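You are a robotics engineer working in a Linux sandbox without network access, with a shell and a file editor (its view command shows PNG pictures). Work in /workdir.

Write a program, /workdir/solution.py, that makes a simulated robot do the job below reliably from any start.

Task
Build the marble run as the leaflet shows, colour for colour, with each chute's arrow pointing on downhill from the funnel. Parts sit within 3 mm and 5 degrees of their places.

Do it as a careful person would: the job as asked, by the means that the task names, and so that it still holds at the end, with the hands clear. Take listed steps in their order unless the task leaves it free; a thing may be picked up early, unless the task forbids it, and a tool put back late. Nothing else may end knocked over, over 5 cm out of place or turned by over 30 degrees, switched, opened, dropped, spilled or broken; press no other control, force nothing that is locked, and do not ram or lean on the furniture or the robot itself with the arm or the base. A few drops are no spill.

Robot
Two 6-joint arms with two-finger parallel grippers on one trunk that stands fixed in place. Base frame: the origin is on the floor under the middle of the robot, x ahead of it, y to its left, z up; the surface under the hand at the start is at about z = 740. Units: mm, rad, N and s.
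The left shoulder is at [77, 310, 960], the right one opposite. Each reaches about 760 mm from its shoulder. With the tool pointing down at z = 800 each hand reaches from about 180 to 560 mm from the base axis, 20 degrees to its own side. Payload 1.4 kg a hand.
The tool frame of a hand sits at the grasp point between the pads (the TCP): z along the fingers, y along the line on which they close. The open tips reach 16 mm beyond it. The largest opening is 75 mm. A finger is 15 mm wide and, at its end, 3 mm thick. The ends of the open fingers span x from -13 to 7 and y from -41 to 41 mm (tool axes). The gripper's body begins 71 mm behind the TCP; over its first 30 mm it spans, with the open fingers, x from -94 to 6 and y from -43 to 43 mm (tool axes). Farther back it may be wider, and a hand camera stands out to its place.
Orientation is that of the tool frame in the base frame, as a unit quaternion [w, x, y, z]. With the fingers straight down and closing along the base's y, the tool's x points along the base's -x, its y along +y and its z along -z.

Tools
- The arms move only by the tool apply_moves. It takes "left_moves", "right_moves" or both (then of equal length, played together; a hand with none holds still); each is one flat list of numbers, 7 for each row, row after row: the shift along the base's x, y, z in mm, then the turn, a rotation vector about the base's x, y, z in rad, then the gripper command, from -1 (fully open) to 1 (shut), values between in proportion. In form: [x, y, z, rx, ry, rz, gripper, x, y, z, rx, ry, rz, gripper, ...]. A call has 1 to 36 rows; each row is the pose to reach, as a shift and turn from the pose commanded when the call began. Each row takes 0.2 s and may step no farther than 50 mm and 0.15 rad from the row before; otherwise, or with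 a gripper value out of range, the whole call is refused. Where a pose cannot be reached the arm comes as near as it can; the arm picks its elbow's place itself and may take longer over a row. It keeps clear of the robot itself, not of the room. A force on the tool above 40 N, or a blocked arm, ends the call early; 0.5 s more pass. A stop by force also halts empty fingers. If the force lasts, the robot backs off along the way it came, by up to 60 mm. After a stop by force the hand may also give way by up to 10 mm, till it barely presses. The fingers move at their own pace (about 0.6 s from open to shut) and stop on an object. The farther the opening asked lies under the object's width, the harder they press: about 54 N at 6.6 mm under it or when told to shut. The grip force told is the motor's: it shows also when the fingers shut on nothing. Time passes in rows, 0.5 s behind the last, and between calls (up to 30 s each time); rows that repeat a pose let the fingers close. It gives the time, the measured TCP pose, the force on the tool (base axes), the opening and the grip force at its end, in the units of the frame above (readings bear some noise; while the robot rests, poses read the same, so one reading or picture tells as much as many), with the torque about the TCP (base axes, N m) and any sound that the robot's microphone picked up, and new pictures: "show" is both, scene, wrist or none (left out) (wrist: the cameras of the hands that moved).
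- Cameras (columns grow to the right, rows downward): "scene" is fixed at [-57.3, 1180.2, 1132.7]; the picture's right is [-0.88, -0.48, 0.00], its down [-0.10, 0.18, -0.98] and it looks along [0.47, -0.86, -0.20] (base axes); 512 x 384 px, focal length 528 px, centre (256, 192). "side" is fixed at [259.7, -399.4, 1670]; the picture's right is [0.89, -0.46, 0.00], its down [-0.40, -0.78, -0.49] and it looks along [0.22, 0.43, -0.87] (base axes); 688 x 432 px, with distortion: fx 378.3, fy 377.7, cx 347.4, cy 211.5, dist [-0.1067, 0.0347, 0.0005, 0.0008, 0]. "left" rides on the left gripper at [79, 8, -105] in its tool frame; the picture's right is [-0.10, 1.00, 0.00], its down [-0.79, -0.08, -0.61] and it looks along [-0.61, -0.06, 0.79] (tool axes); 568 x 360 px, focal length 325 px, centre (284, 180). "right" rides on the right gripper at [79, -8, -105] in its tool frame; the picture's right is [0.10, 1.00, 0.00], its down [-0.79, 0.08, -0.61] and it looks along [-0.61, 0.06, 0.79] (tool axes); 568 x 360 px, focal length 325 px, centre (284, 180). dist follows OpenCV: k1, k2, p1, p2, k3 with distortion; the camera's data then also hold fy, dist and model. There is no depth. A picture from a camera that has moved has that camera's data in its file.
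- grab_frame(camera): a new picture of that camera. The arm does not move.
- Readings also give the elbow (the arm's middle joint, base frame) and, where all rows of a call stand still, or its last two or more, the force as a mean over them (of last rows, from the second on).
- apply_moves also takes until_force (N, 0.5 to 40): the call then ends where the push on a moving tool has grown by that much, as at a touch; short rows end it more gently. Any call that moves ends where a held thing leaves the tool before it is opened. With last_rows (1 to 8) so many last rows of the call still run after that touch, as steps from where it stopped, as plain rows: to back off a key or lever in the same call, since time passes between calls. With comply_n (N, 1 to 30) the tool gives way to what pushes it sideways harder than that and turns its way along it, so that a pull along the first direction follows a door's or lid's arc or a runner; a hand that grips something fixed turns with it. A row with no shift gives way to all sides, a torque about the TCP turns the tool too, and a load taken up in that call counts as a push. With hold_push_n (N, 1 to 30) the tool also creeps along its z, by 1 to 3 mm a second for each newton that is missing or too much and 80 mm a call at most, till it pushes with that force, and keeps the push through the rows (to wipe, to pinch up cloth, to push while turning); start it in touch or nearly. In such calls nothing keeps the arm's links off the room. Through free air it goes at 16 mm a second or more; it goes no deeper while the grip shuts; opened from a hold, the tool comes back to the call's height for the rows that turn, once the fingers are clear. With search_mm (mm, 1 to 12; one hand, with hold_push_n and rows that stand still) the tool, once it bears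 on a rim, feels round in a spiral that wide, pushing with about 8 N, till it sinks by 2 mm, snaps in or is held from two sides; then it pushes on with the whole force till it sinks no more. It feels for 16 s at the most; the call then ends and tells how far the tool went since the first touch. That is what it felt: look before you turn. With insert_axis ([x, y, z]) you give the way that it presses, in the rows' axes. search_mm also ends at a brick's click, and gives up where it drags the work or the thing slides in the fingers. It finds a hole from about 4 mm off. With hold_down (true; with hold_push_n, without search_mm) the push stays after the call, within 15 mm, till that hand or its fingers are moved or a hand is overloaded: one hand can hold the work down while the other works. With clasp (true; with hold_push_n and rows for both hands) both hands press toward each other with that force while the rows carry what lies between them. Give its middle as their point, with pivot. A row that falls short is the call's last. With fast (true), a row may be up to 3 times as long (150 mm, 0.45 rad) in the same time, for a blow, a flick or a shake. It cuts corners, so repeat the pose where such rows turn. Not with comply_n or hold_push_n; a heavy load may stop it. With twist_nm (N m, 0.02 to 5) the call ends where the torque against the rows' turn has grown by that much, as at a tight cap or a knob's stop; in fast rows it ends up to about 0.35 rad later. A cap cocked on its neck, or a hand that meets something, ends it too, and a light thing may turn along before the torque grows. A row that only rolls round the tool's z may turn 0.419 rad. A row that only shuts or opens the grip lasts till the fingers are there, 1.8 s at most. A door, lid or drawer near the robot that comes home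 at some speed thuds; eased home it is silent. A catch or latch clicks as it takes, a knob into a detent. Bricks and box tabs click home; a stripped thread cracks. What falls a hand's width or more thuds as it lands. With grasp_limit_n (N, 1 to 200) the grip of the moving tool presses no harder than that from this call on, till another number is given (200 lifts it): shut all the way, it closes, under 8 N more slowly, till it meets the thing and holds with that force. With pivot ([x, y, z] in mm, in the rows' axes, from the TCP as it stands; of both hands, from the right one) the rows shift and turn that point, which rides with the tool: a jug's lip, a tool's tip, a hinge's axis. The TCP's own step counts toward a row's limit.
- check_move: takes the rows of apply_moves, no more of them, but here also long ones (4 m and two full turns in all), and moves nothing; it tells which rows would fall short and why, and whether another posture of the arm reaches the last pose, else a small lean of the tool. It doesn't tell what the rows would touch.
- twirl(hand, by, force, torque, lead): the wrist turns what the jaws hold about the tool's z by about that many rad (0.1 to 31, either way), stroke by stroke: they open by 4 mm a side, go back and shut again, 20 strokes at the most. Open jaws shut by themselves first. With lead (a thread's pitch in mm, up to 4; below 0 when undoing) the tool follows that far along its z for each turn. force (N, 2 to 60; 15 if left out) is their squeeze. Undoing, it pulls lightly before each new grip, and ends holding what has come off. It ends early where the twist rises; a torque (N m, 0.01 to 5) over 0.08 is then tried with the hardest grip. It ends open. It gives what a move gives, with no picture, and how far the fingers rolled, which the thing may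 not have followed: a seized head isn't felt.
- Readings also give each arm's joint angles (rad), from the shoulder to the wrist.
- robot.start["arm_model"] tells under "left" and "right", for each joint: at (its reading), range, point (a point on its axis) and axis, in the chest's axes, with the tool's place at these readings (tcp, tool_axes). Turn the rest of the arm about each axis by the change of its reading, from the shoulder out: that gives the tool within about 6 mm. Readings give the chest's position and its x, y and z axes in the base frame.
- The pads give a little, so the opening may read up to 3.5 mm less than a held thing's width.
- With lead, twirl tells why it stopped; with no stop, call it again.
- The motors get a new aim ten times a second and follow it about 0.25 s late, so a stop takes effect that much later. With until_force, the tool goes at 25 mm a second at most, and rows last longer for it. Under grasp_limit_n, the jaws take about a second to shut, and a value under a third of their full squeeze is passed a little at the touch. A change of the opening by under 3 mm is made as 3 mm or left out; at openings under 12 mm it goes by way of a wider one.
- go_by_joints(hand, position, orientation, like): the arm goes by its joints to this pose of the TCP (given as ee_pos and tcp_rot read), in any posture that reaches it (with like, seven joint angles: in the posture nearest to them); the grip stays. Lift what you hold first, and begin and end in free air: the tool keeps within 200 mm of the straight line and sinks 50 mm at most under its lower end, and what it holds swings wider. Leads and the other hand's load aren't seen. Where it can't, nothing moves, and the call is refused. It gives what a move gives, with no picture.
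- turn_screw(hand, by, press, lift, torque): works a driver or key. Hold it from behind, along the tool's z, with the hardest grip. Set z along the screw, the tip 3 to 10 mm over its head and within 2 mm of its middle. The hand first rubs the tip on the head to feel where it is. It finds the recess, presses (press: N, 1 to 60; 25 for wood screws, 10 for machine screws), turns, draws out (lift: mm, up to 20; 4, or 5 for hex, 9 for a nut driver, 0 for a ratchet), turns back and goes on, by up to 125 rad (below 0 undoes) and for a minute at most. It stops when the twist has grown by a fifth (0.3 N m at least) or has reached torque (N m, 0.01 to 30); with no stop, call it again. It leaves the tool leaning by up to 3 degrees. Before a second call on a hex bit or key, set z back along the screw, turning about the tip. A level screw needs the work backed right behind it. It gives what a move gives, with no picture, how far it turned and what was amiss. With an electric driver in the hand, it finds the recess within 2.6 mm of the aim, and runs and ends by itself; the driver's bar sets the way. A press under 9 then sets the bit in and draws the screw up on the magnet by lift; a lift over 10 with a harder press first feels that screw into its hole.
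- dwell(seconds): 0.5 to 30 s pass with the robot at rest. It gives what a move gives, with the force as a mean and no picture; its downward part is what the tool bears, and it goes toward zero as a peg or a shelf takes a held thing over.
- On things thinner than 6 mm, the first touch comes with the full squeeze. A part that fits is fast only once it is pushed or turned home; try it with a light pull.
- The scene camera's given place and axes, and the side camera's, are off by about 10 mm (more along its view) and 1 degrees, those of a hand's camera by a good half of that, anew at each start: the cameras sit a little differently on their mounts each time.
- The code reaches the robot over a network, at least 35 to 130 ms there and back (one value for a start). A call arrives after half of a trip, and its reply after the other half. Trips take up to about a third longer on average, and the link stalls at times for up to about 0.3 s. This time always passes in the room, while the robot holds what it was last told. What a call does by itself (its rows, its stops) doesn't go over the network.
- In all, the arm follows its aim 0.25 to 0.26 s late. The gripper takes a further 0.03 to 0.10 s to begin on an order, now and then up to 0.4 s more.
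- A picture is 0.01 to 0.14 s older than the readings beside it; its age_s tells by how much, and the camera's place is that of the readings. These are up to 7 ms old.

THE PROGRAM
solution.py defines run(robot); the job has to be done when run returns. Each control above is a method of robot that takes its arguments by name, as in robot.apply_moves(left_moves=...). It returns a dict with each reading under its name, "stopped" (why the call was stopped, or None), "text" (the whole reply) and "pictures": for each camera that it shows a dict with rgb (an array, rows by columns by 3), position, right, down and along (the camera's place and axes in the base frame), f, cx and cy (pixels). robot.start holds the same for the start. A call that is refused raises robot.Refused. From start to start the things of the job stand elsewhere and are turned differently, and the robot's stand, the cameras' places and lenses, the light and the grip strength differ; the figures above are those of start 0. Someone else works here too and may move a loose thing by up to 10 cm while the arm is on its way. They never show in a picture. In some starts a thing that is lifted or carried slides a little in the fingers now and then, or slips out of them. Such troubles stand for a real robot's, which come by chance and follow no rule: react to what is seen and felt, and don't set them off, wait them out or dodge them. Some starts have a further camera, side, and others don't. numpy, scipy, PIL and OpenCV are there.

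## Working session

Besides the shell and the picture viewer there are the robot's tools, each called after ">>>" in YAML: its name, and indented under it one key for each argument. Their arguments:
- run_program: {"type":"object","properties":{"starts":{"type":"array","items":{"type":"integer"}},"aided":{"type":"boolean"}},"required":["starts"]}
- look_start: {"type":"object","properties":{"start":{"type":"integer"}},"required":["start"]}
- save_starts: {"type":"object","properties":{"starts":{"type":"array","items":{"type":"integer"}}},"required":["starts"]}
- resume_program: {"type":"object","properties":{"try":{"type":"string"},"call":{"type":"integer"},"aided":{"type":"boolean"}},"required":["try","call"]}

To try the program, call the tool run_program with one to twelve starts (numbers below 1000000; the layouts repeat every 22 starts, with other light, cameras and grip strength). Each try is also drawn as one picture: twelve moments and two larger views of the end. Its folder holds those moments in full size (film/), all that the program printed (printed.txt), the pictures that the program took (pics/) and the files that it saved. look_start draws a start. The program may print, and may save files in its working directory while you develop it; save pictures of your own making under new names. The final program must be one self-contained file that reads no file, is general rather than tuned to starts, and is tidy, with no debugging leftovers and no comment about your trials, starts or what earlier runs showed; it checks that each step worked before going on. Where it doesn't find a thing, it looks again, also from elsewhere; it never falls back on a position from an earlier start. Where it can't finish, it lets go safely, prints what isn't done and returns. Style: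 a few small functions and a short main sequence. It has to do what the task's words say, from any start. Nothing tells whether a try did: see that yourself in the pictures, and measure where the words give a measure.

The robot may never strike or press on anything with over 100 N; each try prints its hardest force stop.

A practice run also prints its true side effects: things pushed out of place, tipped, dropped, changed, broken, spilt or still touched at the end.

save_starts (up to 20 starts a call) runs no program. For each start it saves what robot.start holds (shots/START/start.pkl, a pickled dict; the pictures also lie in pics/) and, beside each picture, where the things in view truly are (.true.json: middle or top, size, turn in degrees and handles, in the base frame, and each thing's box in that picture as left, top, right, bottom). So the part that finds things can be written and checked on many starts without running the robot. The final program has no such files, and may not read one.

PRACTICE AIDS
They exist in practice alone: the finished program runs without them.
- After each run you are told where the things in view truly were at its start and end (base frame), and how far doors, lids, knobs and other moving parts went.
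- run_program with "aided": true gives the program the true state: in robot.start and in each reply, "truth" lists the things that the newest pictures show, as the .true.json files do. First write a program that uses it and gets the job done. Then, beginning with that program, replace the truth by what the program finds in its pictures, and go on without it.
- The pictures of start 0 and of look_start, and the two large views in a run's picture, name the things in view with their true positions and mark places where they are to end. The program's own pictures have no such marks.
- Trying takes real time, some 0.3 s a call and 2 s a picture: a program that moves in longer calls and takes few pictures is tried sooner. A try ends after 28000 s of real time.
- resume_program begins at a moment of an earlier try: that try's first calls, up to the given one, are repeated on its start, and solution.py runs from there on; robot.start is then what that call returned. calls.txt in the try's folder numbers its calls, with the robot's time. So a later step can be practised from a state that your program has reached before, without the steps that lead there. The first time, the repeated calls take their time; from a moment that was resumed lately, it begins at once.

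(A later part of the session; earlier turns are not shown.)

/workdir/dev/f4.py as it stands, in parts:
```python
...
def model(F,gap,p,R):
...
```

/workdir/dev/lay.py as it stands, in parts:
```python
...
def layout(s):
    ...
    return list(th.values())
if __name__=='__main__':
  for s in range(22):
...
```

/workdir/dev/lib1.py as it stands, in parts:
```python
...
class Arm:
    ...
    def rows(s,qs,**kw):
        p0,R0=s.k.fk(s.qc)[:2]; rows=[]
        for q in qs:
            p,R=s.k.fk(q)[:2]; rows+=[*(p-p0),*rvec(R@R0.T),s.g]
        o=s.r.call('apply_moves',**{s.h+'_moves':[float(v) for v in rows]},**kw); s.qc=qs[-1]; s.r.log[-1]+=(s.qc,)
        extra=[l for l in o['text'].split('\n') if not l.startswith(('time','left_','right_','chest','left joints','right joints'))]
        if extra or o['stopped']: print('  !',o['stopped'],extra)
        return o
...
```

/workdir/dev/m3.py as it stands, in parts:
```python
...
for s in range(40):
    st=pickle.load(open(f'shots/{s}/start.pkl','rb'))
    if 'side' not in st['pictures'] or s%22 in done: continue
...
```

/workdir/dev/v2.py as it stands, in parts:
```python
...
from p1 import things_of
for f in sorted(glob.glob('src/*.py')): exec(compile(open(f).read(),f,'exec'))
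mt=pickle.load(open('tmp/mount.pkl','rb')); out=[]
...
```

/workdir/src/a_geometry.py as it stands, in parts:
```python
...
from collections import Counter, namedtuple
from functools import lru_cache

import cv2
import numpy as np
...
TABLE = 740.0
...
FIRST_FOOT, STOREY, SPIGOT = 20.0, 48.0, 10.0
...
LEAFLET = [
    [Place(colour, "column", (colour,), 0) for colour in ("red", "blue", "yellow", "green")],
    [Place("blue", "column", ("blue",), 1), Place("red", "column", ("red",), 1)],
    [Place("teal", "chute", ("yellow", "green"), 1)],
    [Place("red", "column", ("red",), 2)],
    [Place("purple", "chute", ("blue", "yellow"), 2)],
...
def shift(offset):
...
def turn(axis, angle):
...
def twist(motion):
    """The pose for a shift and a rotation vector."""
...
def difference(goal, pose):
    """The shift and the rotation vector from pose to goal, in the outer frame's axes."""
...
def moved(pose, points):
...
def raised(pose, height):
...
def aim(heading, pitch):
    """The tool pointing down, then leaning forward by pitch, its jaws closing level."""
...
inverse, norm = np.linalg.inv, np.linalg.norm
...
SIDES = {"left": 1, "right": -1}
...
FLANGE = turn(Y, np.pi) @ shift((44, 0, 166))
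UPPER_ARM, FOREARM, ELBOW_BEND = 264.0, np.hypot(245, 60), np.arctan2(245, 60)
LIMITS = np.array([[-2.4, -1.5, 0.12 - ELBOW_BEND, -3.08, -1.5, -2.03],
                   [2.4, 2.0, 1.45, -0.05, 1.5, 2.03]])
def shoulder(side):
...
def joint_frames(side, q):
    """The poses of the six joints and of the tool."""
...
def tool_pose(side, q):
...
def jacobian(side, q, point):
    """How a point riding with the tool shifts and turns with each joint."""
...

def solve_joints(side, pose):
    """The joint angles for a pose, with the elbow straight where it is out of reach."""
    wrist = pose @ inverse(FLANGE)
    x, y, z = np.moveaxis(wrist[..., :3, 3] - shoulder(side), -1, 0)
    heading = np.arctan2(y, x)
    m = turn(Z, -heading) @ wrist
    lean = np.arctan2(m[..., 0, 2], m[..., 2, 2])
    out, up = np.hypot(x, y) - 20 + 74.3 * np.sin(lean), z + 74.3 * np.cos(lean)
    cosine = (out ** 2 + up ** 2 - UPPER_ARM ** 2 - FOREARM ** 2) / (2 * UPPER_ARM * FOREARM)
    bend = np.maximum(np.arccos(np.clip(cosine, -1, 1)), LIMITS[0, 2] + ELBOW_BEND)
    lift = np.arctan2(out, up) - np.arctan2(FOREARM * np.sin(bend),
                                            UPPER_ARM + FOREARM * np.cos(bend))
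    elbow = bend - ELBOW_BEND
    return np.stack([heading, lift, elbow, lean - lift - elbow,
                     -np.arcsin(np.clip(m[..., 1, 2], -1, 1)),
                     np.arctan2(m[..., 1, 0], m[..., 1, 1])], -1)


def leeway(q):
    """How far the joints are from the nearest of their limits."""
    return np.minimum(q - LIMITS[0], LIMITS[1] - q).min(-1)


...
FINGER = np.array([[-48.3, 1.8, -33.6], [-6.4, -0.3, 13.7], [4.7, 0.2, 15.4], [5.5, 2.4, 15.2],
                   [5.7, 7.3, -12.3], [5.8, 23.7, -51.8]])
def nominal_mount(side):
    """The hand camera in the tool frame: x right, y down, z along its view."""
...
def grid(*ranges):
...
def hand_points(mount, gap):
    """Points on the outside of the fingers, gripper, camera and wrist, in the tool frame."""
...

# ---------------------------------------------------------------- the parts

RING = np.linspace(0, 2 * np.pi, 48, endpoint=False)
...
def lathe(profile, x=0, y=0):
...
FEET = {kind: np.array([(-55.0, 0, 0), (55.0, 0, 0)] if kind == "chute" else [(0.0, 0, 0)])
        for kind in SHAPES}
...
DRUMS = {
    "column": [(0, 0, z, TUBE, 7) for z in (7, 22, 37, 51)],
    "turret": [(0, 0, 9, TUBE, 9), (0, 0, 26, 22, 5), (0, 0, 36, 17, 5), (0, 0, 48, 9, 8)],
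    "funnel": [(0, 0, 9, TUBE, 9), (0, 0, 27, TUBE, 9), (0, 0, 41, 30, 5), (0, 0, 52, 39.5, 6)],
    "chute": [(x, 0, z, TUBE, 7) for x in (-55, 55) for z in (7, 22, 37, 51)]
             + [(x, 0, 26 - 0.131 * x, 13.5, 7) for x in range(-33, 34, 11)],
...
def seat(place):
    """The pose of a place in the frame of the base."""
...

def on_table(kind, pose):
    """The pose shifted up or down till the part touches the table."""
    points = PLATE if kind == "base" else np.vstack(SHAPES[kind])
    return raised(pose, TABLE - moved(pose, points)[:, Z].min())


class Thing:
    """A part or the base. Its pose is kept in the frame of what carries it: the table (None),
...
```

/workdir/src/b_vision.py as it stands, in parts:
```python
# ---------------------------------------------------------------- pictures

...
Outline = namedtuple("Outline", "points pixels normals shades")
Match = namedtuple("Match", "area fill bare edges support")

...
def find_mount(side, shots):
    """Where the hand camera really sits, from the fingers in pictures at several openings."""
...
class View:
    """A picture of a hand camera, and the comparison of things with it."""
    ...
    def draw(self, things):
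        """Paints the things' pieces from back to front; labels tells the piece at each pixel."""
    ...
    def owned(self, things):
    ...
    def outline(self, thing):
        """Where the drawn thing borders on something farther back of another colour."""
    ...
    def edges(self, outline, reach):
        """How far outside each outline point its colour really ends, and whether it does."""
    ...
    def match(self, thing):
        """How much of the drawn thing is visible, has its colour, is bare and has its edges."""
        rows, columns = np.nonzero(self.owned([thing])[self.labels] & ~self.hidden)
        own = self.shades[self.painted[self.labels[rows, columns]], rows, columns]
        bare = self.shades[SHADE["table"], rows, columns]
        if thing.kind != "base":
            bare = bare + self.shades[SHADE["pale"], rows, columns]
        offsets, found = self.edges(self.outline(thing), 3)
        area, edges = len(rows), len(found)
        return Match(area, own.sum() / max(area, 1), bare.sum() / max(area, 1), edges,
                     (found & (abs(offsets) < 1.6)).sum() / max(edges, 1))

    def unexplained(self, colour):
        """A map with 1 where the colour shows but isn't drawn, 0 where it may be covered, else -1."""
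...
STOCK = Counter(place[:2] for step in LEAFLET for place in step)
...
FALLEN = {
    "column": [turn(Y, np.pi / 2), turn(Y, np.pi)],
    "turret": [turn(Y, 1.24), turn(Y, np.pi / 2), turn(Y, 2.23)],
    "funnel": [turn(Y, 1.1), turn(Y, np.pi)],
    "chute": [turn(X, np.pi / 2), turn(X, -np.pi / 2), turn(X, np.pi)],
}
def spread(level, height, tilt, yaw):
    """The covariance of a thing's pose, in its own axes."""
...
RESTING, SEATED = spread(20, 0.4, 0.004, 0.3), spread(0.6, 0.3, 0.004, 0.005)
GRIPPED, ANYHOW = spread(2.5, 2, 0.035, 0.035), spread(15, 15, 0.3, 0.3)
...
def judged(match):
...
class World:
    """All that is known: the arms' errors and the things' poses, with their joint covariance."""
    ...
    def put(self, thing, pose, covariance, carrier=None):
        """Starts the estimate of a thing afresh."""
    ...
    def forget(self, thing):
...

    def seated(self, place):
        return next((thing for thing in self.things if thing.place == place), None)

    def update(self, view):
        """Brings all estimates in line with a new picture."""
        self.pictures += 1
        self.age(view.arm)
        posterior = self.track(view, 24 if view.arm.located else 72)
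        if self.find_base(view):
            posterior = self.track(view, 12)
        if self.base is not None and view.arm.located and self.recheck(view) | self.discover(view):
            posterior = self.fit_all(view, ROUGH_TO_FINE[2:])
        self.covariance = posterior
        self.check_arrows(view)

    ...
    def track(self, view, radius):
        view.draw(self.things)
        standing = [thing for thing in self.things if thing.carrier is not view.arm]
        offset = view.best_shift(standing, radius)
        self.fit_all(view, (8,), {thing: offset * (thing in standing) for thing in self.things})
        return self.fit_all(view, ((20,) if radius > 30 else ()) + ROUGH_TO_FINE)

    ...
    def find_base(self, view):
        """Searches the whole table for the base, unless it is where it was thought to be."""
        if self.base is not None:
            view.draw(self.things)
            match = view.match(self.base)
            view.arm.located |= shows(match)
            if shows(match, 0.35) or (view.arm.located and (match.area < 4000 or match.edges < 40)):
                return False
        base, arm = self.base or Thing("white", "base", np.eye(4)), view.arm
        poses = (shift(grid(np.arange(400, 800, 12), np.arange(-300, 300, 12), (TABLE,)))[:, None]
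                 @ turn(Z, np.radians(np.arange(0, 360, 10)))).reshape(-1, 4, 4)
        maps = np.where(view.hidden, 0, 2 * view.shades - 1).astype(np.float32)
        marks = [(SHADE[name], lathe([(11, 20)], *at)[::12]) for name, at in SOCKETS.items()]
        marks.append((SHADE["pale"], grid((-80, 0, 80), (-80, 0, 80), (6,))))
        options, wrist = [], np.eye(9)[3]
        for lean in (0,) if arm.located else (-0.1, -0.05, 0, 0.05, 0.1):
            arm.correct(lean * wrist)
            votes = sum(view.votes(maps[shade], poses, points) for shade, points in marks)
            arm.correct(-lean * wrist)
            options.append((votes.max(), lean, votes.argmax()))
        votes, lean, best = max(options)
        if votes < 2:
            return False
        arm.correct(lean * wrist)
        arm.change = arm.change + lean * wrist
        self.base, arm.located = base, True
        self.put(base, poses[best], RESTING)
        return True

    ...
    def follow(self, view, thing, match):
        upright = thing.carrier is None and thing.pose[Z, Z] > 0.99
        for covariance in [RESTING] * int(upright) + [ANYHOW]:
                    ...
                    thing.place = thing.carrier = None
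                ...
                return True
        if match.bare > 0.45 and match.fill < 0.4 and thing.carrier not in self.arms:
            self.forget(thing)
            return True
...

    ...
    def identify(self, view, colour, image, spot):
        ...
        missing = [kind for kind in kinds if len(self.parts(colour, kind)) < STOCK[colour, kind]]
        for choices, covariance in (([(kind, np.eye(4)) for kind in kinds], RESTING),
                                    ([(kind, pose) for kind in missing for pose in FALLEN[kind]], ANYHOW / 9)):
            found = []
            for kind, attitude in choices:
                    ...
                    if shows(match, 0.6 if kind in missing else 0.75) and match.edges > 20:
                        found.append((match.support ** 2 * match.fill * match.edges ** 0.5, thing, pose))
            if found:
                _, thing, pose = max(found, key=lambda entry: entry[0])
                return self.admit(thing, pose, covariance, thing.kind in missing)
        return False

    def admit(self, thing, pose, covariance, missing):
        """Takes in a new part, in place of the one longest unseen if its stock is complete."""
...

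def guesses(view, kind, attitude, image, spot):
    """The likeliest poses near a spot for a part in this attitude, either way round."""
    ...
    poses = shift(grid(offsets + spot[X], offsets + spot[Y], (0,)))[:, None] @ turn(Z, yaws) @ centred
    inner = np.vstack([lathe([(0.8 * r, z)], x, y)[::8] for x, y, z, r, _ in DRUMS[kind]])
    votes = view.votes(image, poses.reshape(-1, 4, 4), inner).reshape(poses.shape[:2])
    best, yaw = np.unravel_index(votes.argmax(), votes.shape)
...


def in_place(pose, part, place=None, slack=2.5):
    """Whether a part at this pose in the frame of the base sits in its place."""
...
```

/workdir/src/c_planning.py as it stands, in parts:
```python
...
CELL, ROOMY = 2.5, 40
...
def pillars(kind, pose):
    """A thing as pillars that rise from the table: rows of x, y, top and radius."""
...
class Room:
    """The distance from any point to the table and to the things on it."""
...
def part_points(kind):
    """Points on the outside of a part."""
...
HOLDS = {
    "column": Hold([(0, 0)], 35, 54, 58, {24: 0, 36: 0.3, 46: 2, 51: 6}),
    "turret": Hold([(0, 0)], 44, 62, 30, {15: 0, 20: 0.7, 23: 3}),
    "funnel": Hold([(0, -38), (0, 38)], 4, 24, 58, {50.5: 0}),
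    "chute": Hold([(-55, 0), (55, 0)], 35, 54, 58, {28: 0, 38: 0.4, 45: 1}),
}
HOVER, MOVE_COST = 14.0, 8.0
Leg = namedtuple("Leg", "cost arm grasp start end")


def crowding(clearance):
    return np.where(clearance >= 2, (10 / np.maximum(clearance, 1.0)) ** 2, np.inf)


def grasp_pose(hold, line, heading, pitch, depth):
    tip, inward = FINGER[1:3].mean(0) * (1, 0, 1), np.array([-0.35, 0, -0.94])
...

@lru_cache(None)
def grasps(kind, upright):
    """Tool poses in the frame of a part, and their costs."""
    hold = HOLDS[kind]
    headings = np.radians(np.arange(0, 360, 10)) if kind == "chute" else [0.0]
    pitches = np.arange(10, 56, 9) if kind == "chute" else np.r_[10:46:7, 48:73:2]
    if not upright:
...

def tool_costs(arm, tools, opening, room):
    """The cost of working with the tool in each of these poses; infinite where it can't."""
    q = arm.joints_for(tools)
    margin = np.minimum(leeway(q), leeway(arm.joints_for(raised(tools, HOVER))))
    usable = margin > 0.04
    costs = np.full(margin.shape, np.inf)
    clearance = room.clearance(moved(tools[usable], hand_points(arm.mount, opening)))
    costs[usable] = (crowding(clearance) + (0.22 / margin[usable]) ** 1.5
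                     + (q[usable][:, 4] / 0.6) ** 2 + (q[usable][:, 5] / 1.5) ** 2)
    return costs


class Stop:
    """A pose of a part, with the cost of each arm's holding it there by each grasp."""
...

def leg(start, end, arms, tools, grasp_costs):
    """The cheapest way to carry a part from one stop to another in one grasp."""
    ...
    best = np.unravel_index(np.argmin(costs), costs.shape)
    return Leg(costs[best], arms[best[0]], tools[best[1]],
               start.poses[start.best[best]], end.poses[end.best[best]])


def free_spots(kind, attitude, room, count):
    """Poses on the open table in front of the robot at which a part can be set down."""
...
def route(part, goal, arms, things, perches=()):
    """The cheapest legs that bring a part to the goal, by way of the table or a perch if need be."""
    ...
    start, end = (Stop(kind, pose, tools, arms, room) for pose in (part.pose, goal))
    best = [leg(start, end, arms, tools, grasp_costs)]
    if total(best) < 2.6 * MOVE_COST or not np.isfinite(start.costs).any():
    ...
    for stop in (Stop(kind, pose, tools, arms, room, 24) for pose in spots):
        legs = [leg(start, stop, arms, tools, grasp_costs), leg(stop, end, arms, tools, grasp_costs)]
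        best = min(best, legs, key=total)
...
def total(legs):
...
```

View /workdir/tmp/a.png

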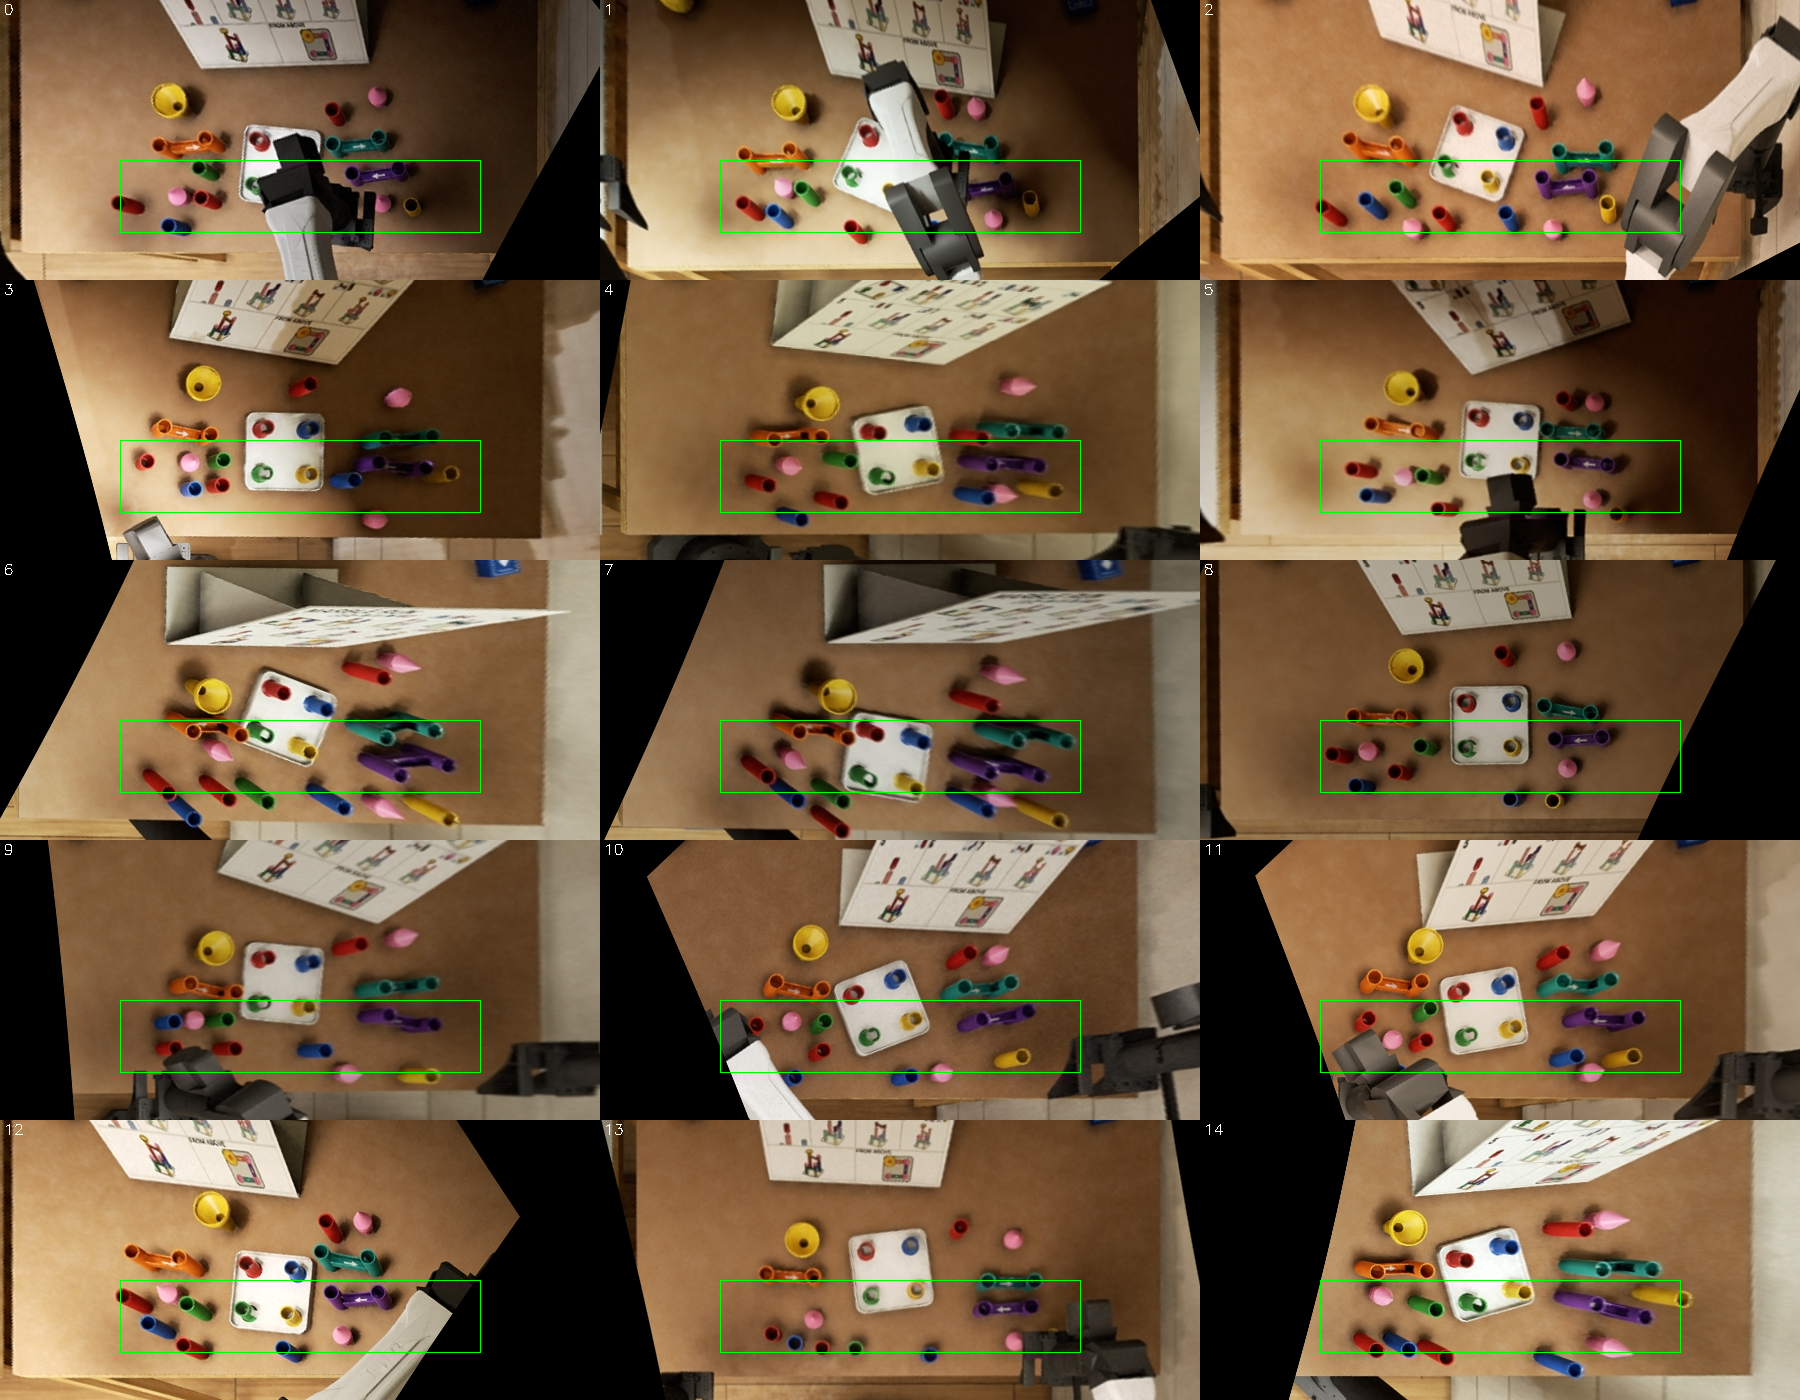

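```bash
cd /workdir && export OPENBLAS_NUM_THREADS=1; python - <<'E'
import re
p='src/a_geometry.py'; s=open(p).read()
s=s.replace('''from functools import lru_cache
''','''from functools import lru_cache
from itertools import product
''')
s=s.replace('''def solve_joints(side, pose):
    """The joint angles for a pose, with the elbow straight where it is out of reach."""''','''def solve_joints(side, pose, least_bend=LEAST_BEND):
    """The joint angles for a pose, with the elbow all but straight where it is out of reach."""''')
s=s.replace("bend = np.maximum(np.arccos(np.clip(cosine, -1, 1)), LIMITS[0, 2] + ELBOW_BEND)","bend = np.maximum(np.arccos(np.clip(cosine, -1, 1)), least_bend)")
s=s.replace('''UPPER_ARM, FOREARM, ELBOW_BEND = 264.0, np.hypot(245, 60), np.arctan2(245, 60)
LIMITS = np.array([[-2.4, -1.5, 0.12 - ELBOW_BEND,''','''UPPER_ARM, FOREARM, ELBOW_BEND, LEAST_BEND = 264.0, np.hypot(245, 60), np.arctan2(245, 60), 0.12
LIMITS = np.array([[-2.4, -1.5, LEAST_BEND - ELBOW_BEND,''')
s=s.replace('''def leeway(q):''','''def bend_of(q):
    return q[..., 2] + ELBOW_BEND


def leeway(q):''')
s=s.replace('''# ---------------------------------------------------------------- the parts
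''','''def forearm_points(side, q):
    """Points on the lower side of the forearm and of the wrist's motors."""
    frames = joint_frames(side, q)
    return np.concatenate([moved(frames[2], grid((80, 130, 180, 230, 280), (-35, 0, 35), (22,))),
                           moved(frames[3], grid((-40, 40), (-40, 0, 40), (-40, -100)))], -2)


# ---------------------------------------------------------------- the parts
''')
s=s.replace('''def on_table(kind, pose):''','''def turned_like(kind, pose, model):
    """Of the poses in which a part looks and fits the same, the one turned most like the model."""
    m = pose[:3, :3].T @ model[:3, :3]
    return pose if kind == "chute" else pose @ turn(Z, np.arctan2(m[1, 0] - m[0, 1], m[0, 0] + m[1, 1]))


def on_table(kind, pose):''')
open(p,'w').write(s)

p='src/b_vision.py'; s=open(p).read()
s=s.replace('Match = namedtuple("Match", "area fill bare edges support")','Match = namedtuple("Match", "area share fill bare edges support")')
s=s.replace('''        area, edges = len(rows), len(found)
        return Match(area, own.sum() / max(area, 1), bare.sum() / max(area, 1), edges,
''','''        area, edges = len(rows), len(found)
        visible = np.float32(self.owned([thing])[self.labels] & ~self.hidden)
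        share = self.votes(visible, thing.pose[None], core_points(thing.kind))[0]
        return Match(area, share, own.sum() / max(area, 1), bare.sum() / max(area, 1), edges,
''')
s=s.replace('''    inner = np.vstack([lathe([(0.8 * r, z)], x, y)[::8] for x, y, z, r, _ in DRUMS[kind]])
    votes = view.votes(image, poses.reshape(-1, 4, 4), inner).reshape(poses.shape[:2])''','''    votes = view.votes(image, poses.reshape(-1, 4, 4), core_points(kind)).reshape(poses.shape[:2])''')
s=s.replace('''def guesses(view''','''@lru_cache(None)
def core_points(kind):
    return np.vstack([lathe([(0.8 * r, z)], x, y)[::8] for x, y, z, r, _ in DRUMS[kind]])


def guesses(view''')
s=s.replace("self.track(view, 24 if view.arm.located else 72)","self.track(view, 30 if view.arm.located else 72)")
s=s.replace("((20,) if radius > 30 else ())","((20,) if radius > 40 else ())")
s=s.replace("options, wrist = [], np.eye(9)[3]","options, wrist = [], np.eye(6)[3 + Y]")
s=s.replace('''        if match.bare > 0.45 and match.fill < 0.4 and thing.carrier not in self.arms:
''','''        gone = match.bare > 0.45 and match.fill < 0.4
        if (gone and thing.carrier not in self.arms) or (match.share > 0.6 and thing.carrier is None):
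''')
s=s.replace('''        for choices, covariance in (([(kind, np.eye(4)) for kind in kinds], RESTING),
                                    ([(kind, pose) for kind in missing for pose in FALLEN[kind]], ANYHOW / 9)):
''','''        for choices, covariance in (([(kind, np.eye(4)) for kind in kinds], RESTING),
                                    ([(kind, pose) for kind in missing for pose in FALLEN[kind]], ANYHOW / 9)):
''')
s=s.replace('''                        found.append((match.support ** 2 * match.fill * match.edges ** 0.5, thing, pose))
            if found:
                _, thing, pose = max(found, key=lambda entry: entry[0])
                return self.admit(thing, pose, covariance, thing.kind in missing)
''','''                        found.append((match.support ** 2 * match.fill * match.edges ** 0.5, thing, pose, match))
            if found:
                _, thing, pose, match = max(found, key=lambda entry: entry[0])
                clear = match.share > (0.65 if covariance is RESTING else 0.85)
                return clear and self.admit(thing, pose, covariance, thing.kind in missing)
''')
s=s.replace('''    def seated(self, place):''','''    def complete(self):
        return self.base is not None and len(self.things) > sum(STOCK.values())

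    def seated(self, place):''')
open(p,'w').write(s)

p='src/c_planning.py'; s=open(p).read()
s=s.replace('''    q = arm.joints_for(tools)
    margin = np.minimum(leeway(q), leeway(arm.joints_for(raised(tools, HOVER))))
    usable = margin > 0.04
    costs = np.full(margin.shape, np.inf)
    clearance = room.clearance(moved(tools[usable], hand_points(arm.mount, opening)))
    costs[usable] = (crowding(clearance) + (0.22 / margin[usable]) ** 1.5
                     + (q[usable][:, 4] / 0.6) ** 2 + (q[usable][:, 5] / 1.5) ** 2)
    return costs
''','''    margin = np.minimum(arm.leeway(tools), arm.leeway(raised(tools, HOVER)))
    usable = margin > 0.04
    costs, q = np.full(margin.shape, np.inf), solve_joints(arm.side, tools[usable])
    clearance = np.minimum(room.clearance(moved(tools[usable], hand_points(arm.mount, opening))),
                           room.clearance(forearm_points(arm.side, q)) - 10)
    costs[usable] = (crowding(clearance) + (0.22 / margin[usable]) ** 1.5
                     + (q[:, 4] / 0.6) ** 2 + (q[:, 5] / 1.5) ** 2)
    return costs
''')
s=s.rstrip()+'''


# ---------------------------------------------------------------- ways through the air

def between(first, last):
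    count = int(abs(last - first).max() / 0.025) + 2
    return np.linspace(first, last, count)


def climb(arm, pose, height, retreat):
    """Joint angles for rising from a pose, as upright as the reach allows, then drawing in."""
    bend = min(bend_of(arm.joints_for(pose)), 0.45)
    poses = shift(np.linspace((0, 0, 0), (0, 0, height), int(height / 8) + 1)) @ pose
    inward = (shoulder(arm.side) - pose[:3, 3]) * (1, 1, 0)
    drawn = shift(np.linspace((0, 0, 0), retreat * inward / norm(inward), retreat // 10 + 1))
    return arm.joints_for(np.concatenate([poses, drawn @ poses[-1]]), bend)


def clearances(arm, path, points, room):
    poses = arm.pose_at(path)
    return np.minimum(room.clearance(moved(poses, points)),
                      room.clearance(forearm_points(arm.side, solve_joints(arm.side, poses))))


def toil(arm, path, points, room):
    """The length of a path, each stretch counting the more the closer it passes by something."""
    steps = norm(np.diff(arm.pose_at(path)[:, :3, 3], axis=0), axis=1) + 60 * norm(np.diff(path, axis=0), axis=1)
    return steps @ (1 + (ROOMY / np.clip(clearances(arm, path, points, room)[1:], 0.5, ROOMY)) ** 3)


def way(arm, goal, points, room):
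    """The joint angles on the best way to a pose: up, across and down."""
    ends, paths = (arm.pose, goal), []
    lowest = min(pose[Z, 3] for pose in ends)
    for lift, *retreats in product((0, 20, 40, 65, 95, 130, 170, 220, 280, 340), (0, 80), (0, 80)):
        up, down = (climb(arm, pose, max(lowest + lift - pose[Z, 3], 0), retreat)
                    for pose, retreat in zip(ends, retreats))
        paths.append(np.vstack([up, between(up[-1], down[-1]), down[::-1]]))
    return min(paths, key=lambda path: toil(arm, path, points, room))
'''
open(p,'w').write(s)
E
cat > src/d_arm.py <<'E'


# ---------------------------------------------------------------- moving an arm

# How far the hand may lie from where it is read: shifted, and turned about its own axes.
ARM_ERROR = np.array([4, 4, 5, 0.03, 0.06, 0.05])
# How far each joint trails its command, the least step it takes, and the step not worth taking.
LAGS = np.array([4.5, 17, 10, 9.5, 7, 6]) / 1000
LEAST_STEP = np.array([4, 6, 6, 5, 5, 5]) / 1000
STILL = np.array([2, 4, 4, 3, 3, 3]) / 1000


class Trouble(Exception):
    """A step did not go as planned."""


class Arm:
    """One arm: its readings, the estimate of their error, and its motions."""

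    carrier = None

    def __init__(self, robot, side):
        self.robot, self.side = robot, side
        self.mount, self.located, self.parked = nominal_mount(side), False, False
        self.error, self.change = np.zeros(6), np.zeros(6)
        self.read(robot.start)
        self.command = self.last_look = self.reading
        self.grip, self.way, self.lags = -1.0, np.zeros(6), np.array([LAGS, LAGS])

    def read(self, reply):
        """Takes the joint readings, refined by the finer reading of the tool's position."""
        s, self.angles = SIDES[self.side], reply[f"{self.side}_joint angles"]
        q = (np.delete(self.angles, 2) - np.pi / 2 * np.array([0, 0, 1, 1, 1, 0])) * (-s, 1, 1, 1, s, s)
        position = tool_pose(self.side, q)[:3, 3]
        rows = jacobian(self.side, q, position)[:3]
        missing = reply[f"{self.side}_ee_pos"] - position
        self.reading = q + rows.T @ np.linalg.solve(rows @ rows.T + 1e4 * np.eye(3), missing)
        self.gap = reply[f"{self.side}_finger_gap"]
        self.correct(0)

    def correct(self, change):
        self.error = self.error + change
        self.askew = twist(self.error * (0, 0, 0, 1, 1, 1))
        self.pose = self.pose_at(self.reading)

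    def pose_at(self, q):
        return shift(self.error[:3]) @ tool_pose(self.side, q) @ self.askew

    def as_read(self, pose):
        return shift(-self.error[:3]) @ pose @ self.askew.T

    def joints_for(self, pose, least_bend=LEAST_BEND):
        """The readings at which the hand has a pose, or comes nearest without locking the elbow."""
        slack = bend_of(self.reading) ** 2 - bend_of(solve_joints(self.side, self.pose)) ** 2
        least_bend = max(least_bend, 0.14 + 0.8 * np.clip(slack, 0, 0.4))
        return np.clip(solve_joints(self.side, self.as_read(pose), least_bend), LIMITS[0] + 0.02, LIMITS[1] - 0.02)

    def leeway(self, pose):
        """How far the joints stay from their limits, allowing for the reach that the error costs."""
        real, read = solve_joints(self.side, pose), solve_joints(self.side, self.as_read(pose))
        lost = 1.8 * np.maximum(bend_of(real) ** 2 - bend_of(read) ** 2, 0)
        return np.minimum(np.minimum(leeway(real), leeway(read)), bend_of(real) - LEAST_BEND - lost)

    def motion(self):
        """The twist about the origin that each element of a correction gives the hand."""
        axes, position = self.pose[:3, :3], self.pose[:3, 3]
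        return np.block([[np.eye(3), np.cross(position, axes.T).T], [np.zeros((3, 3)), axes]])

    def drift(self):
        """The covariance by which the error may have changed since the last picture."""
        both, self.last_look = np.array([self.last_look, self.reading]), self.reading
        travel = difference(*tool_pose(self.side, both))
        level = 0.3 + 0.03 * norm(travel[:3]) + 8 * norm(travel[3:]) + 3 * np.ptp(stretch(both))
        return np.diag(np.repeat([level, 0.0015 + 0.01 * norm(both[1] - both[0])], 3) ** 2)

    def anchor(self):
        """Makes the pose that is read the commanded one."""
        pose, self.command, self.way = tool_pose(self.side, self.reading), self.reading, np.zeros(6)
        quaternion = np.roll(Rotation.from_matrix(pose[:3, :3]).as_quat(), 1)
        self.read(self.robot.go_by_joints(hand=self.side, position=pose[:3, 3].tolist(),
                                          orientation=quaternion.tolist(), like=list(self.angles)))

    def send(self, commands, **options):
        """Commands a row for each set of joint angles, and returns the reply."""
        for first in range(0, len(commands), 30):
            rows = np.clip(commands[first:first + 30], *LIMITS)
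            origin = tool_pose(self.side, self.command)
            moves = np.ravel([(*difference(pose, origin), self.grip) for pose in tool_pose(self.side, rows)])
            reply = self.robot.apply_moves(**{f"{self.side}_moves": moves.tolist()}, **options)
            self.read(reply)
            self.command = rows[-1]
            if reply["stopped"]:
                self.anchor()
                raise Trouble(reply["stopped"])
        return reply

    def picture(self):
        return self.send([self.command], show="wrist")["pictures"][self.side]["rgb"]

    def open(self, gap):
        self.grip = 1 - 2 * gap / 75
        self.send([self.command] * 3)

    def follow(self, path):
        """Runs through joint angles, each joint commanded ahead by what its friction holds back."""
        start, rows, self.parked = self.reading, [], False
        lead, travel = self.command - start, abs(path - start).max(0)
        for step, q in zip(np.diff(np.vstack([start, path]), axis=0), path):
            way = np.where((travel > STILL) & (abs(step) > 4e-4), np.sign(step), self.way)
            usual = np.where(way > 0, *self.lags)
            lead = way * np.where(way != self.way, usual, np.maximum(lead * way, 0.7 * usual))
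            rows.append(np.where(travel > STILL, q + lead, self.command))
            self.way = way
        self.send(rows)
        lag = (self.command - self.reading) * self.way
        telling = (travel > 0.01) & (lag > 0) & (lag < 2.4 * LAGS) & (self.way == [[1], [-1]])
        self.lags = self.lags + 0.3 * telling * (lag - self.lags)

    def run(self, path, pace):
        """Follows a path at so many mm a row, easing in and out, and slower where it stretches."""
        path = np.vstack([self.reading, path])
        steps = norm(np.diff(tool_pose(self.side, path)[:, :3, 3], axis=0), axis=1)
        done = np.cumsum(steps) - steps / 2
        pace = np.minimum(pace, np.sqrt(9 + 8 * np.minimum(done, steps.sum() - done)))
        rows = np.max([steps / pace, norm(np.diff(path, axis=0), axis=1) / 0.09,
                       11 * abs(np.diff(stretch(path)))], 0)
        times = np.r_[0, np.cumsum(rows + 1e-6)]
        ticks = np.linspace(0, times[-1], int(times[-1]) + 2)[1:]
        self.follow(np.transpose([np.interp(ticks, times, angles) for angles in path.T]))

    def line(self, *poses, pace=8):
        """Moves the hand in straight lines through the poses."""
        path, start = [], self.pose
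        for pose in poses:
            change = difference(pose, start)
            for share in np.linspace(0, 1, int(norm(change[:3]) / 3) + 3)[1:]:
                path.append(twist(share * change * (0, 0, 0, 1, 1, 1)) @ start)
                path[-1][:3, 3] = start[:3, 3] + share * change[:3]
            start = pose
        self.run(self.joints_for(np.array(path)), pace)

    def nudge(self, goal, points, weights):
        """Brings points of the tool frame nearer to their goals, by as few joints as will do."""
        here = moved(self.pose, points)
        error = ((moved(goal, points) - here) * weights).ravel()
        rows = np.vstack([jacobian(self.side, self.reading, point - self.error[:3])[:3] for point in here])
        rows, options = rows * weights.reshape(-1, 1), []
        for chosen in map(np.array, product((0, 1), repeat=6)):
            some = rows * chosen
            step = np.linalg.solve(some.T @ some + 400 * np.eye(6), some.T @ error)
            step = np.sign(step) * np.maximum(abs(step), LEAST_STEP)
            options.append((norm(error - rows @ step) ** 2 + norm(some * 0.4 * LEAST_STEP) ** 2, step))
        step = min(options, key=lambda option: option[0])[1]
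        if step.any():
            self.follow(self.reading + np.array([step, step]))
        return step.any()


def stretch(q):
    """Grows as the elbow straightens, and with it the give of the arm, which takes time to settle."""
    return 1 / (bend_of(q) + 0.1)
E
cat > src/e_main.py <<'E'


# ---------------------------------------------------------------- building

# Poses to look from: the arm's heading inward, its reach, the height and the pitch of the hand.
OVERVIEWS = [(0.6, 400, 1010, 0.09), (0, 290, 1030, 0.09)]
FURTHER_VIEWS = [(0.3, 420, 1010, 0.3), (0.85, 330, 1030, 0), (-0.3, 380, 1000, 0.1), (0.3, 300, 1000, -0.25),
                 (0.15, 470, 960, 0.1), (0.65, 440, 1060, 0.4)]
PARKING = (-0.5, 280, 1000, 0.1)
ATTEMPTS = 45


def stance(side, heading, reach, height, pitch):
    heading = -SIDES[side] * heading
    x, y, _ = shoulder(side)
    return shift((x + reach * np.cos(heading), y + reach * np.sin(heading), height)) @ aim(heading, pitch)


def near(pose, other, distance, angle):
    change = difference(pose, other)
    return norm(change[:3]) < distance and norm(change[3:]) < angle


class Builder:
    """Carries the parts to their places, looking before and after each step."""

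    def __init__(self, robot):
        self.robot, self.arms = robot, [Arm(robot, side) for side in SIDES]
        self.world = World(self.arms)

    def look(self, arm):
        self.world.update(View(arm, arm.picture()))

    def load(self, arm):
        return next((thing for thing in self.world.things if thing.carrier is arm), None)

    def room(self, *without):
        return Room([thing for thing in self.world.things
                     if thing.carrier not in self.arms and thing not in without])

    def travel(self, arm, goal):
        """Takes the hand and its load to a pose through the air, the other arm out of the way."""
        for other in self.arms:
            if other is not arm and not other.parked:
                self.park(other)
        self.fly(arm, goal)

    def fly(self, arm, goal):
        points, load, room = hand_points(arm.mount, arm.gap), self.load(arm), self.room()
        if load is not None:
            points = np.vstack([points, moved(load.local, part_points(load.kind))])
        path = way(arm, goal, points, room)
        arm.run(path, np.clip(clearances(arm, path, points, room), 8, 32))

    def park(self, arm):
        self.fly(arm, stance(arm.side, *PARKING))
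        arm.parked = True

    def survey(self):
        """Finds out how each camera sits on its hand, and takes a first look at the table."""
        for arm in self.arms:
            arm.anchor()
        for arm in self.arms:
            shots = [(arm.gap, self.robot.start["pictures"][arm.side]["rgb"])]
            arm.open(0)
            self.travel(arm, stance(arm.side, *OVERVIEWS[0]))
            rgb = arm.picture()
            arm.mount = find_mount(arm.side, shots + [(arm.gap, rgb)])
            self.world.update(View(arm, rgb))
            self.travel(arm, stance(arm.side, *OVERVIEWS[1]))
            self.look(arm)

    def search(self):
        """Looks from one place after another till the base and all the parts are found."""
        arms = sorted(self.arms, key=lambda arm: arm.parked)
        for views, arm in product((FURTHER_VIEWS[:2] + OVERVIEWS, FURTHER_VIEWS[2:]), arms):
            for view in views:
                if self.world.complete() and all(arm.located for arm in arms):
                    return
                arm.open(0)
                self.travel(arm, stance(arm.side, *view))
                self.look(arm)

    def goal(self, place):
        """Where a part is to sit: on its place, as far off it as what it stands in is."""
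        world = self.world
        pose, offsets = world.base.pose @ seat(place), []
        for foot in moved(pose, FEET[place.kind]):
            below = [top - foot for thing in world.things if thing.place is not None
                     for top in moved(thing.pose, FEET[thing.kind] + (0, 0, STOREY))]
            offsets.append(next((offset for offset in below if norm(offset) < 5), np.zeros(3)))
        return shift(np.mean(offsets, 0)) @ pose

    def pick(self, part, leg):
        """Grips a part and lifts it clear."""
        arm, hold = leg.arm, HOLDS[part.kind]

        def tool(height=0.0):
            if part not in self.world.things or not near(turned_like(part.kind, part.pose, leg.start), leg.start, 14, 0.2):
                raise Trouble(f"the {part} is not where it was")
            return raised(turned_like(part.kind, part.pose, leg.start) @ leg.grasp, height)

        depth = pillars(part.kind, part.pose)[:, Z].max() - moved(tool(), FINGER[1:3])[:, Z].min()
        depth = min(depth, 16) if part.kind == "turret" else depth
        self.travel(arm, tool(depth + 18))
        arm.open(hold.opening)
        self.look(arm)
        if part.seen < self.world.pictures:
            arm.line(tool(depth + 6))
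            self.look(arm)
        if part.seen < self.world.pictures:
            self.world.forget(part)
        arm.line(tool(depth + 6), tool(1))
        contact = moved(inverse(leg.grasp), [(*leg.line, leg.grasp[Z, 3])])
        self.home_in(arm, tool, contact, np.array([[1, 1, 0.6]]), 1.6)
        if not near(arm.pose, tool(), 4.5, 0.12):
            raise Trouble(f"the hand does not get to the {part}")
        arm.open(0)
        if abs(arm.gap - hold.width) > 3.5:
            raise Trouble(f"the fingers did not close on the {part}")
        part.place = None
        self.world.put(part, shift(arm.pose[:3, Y] * -moved(inverse(arm.pose) @ part.pose, [(*leg.line, hold.top)])[0, Y]) @ part.pose, GRIPPED, arm)
        arm.line(raised(arm.pose, HOVER + 4))
        self.look(arm)

    def home_in(self, arm, tool, points, weights, tolerance):
        """Looks and corrects till the points of the tool frame are where they should be."""
        for last in (False, False, False, False, True):
            self.look(arm)
            error = norm((moved(tool(), points) - moved(arm.pose, points)) * weights, axis=1).max()
            if error < tolerance or last:
                break
            if error > 6:
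                arm.line(tool())
            elif not arm.nudge(tool(), points, weights):
                break
        return error

    def lower(self, part, end, goal, sink):
        """Brings the held part down to goal(), turned like end; sink is how deep it plugs in."""
        arm, grasp = part.carrier, inverse(part.local)

        def tool(height):
            held = turned_like(part.kind, part.local, inverse(grasp))
            return raised(turned_like(part.kind, goal(), end), height) @ inverse(held)

        for _ in range(3):
            if tool_costs(arm, tool(0)[None], HOLDS[part.kind].opening, self.room(), 0)[0] == np.inf:
                raise Trouble(f"the {part} can't be set down as it is held")
            self.travel(arm, reachable(arm, tool, sink + 22))
            self.look(arm)
            if near(arm.pose, reachable(arm, tool, sink + 22), 16, 0.15):
                break
        for _ in range(4):
            feet = moved(part.local, np.vstack([FEET[part.kind], FEET[part.kind] + (0, 0, 50)]))
            weights = np.repeat([(1, 1, 0.3), (0.2, 0.2, 0)], len(feet) // 2, 0)
            arm.line(tool(sink + 5))
            self.home_in(arm, lambda: tool(sink + 4.5), feet, weights, 0.9 if sink else 4)
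            arm.line(raised(arm.pose, tool(-1)[Z, 3] - arm.pose[Z, 3]), pace=4)
            part.plugged = sink > 0
            self.look(arm)
            if (moved(part.pose, FEET[part.kind]) - moved(goal(), FEET[part.kind]))[:, Z].max() < 5:
                return
            part.plugged = False
        arm.line(tool(sink + 8))
        raise Trouble(f"the {part} does not go down")

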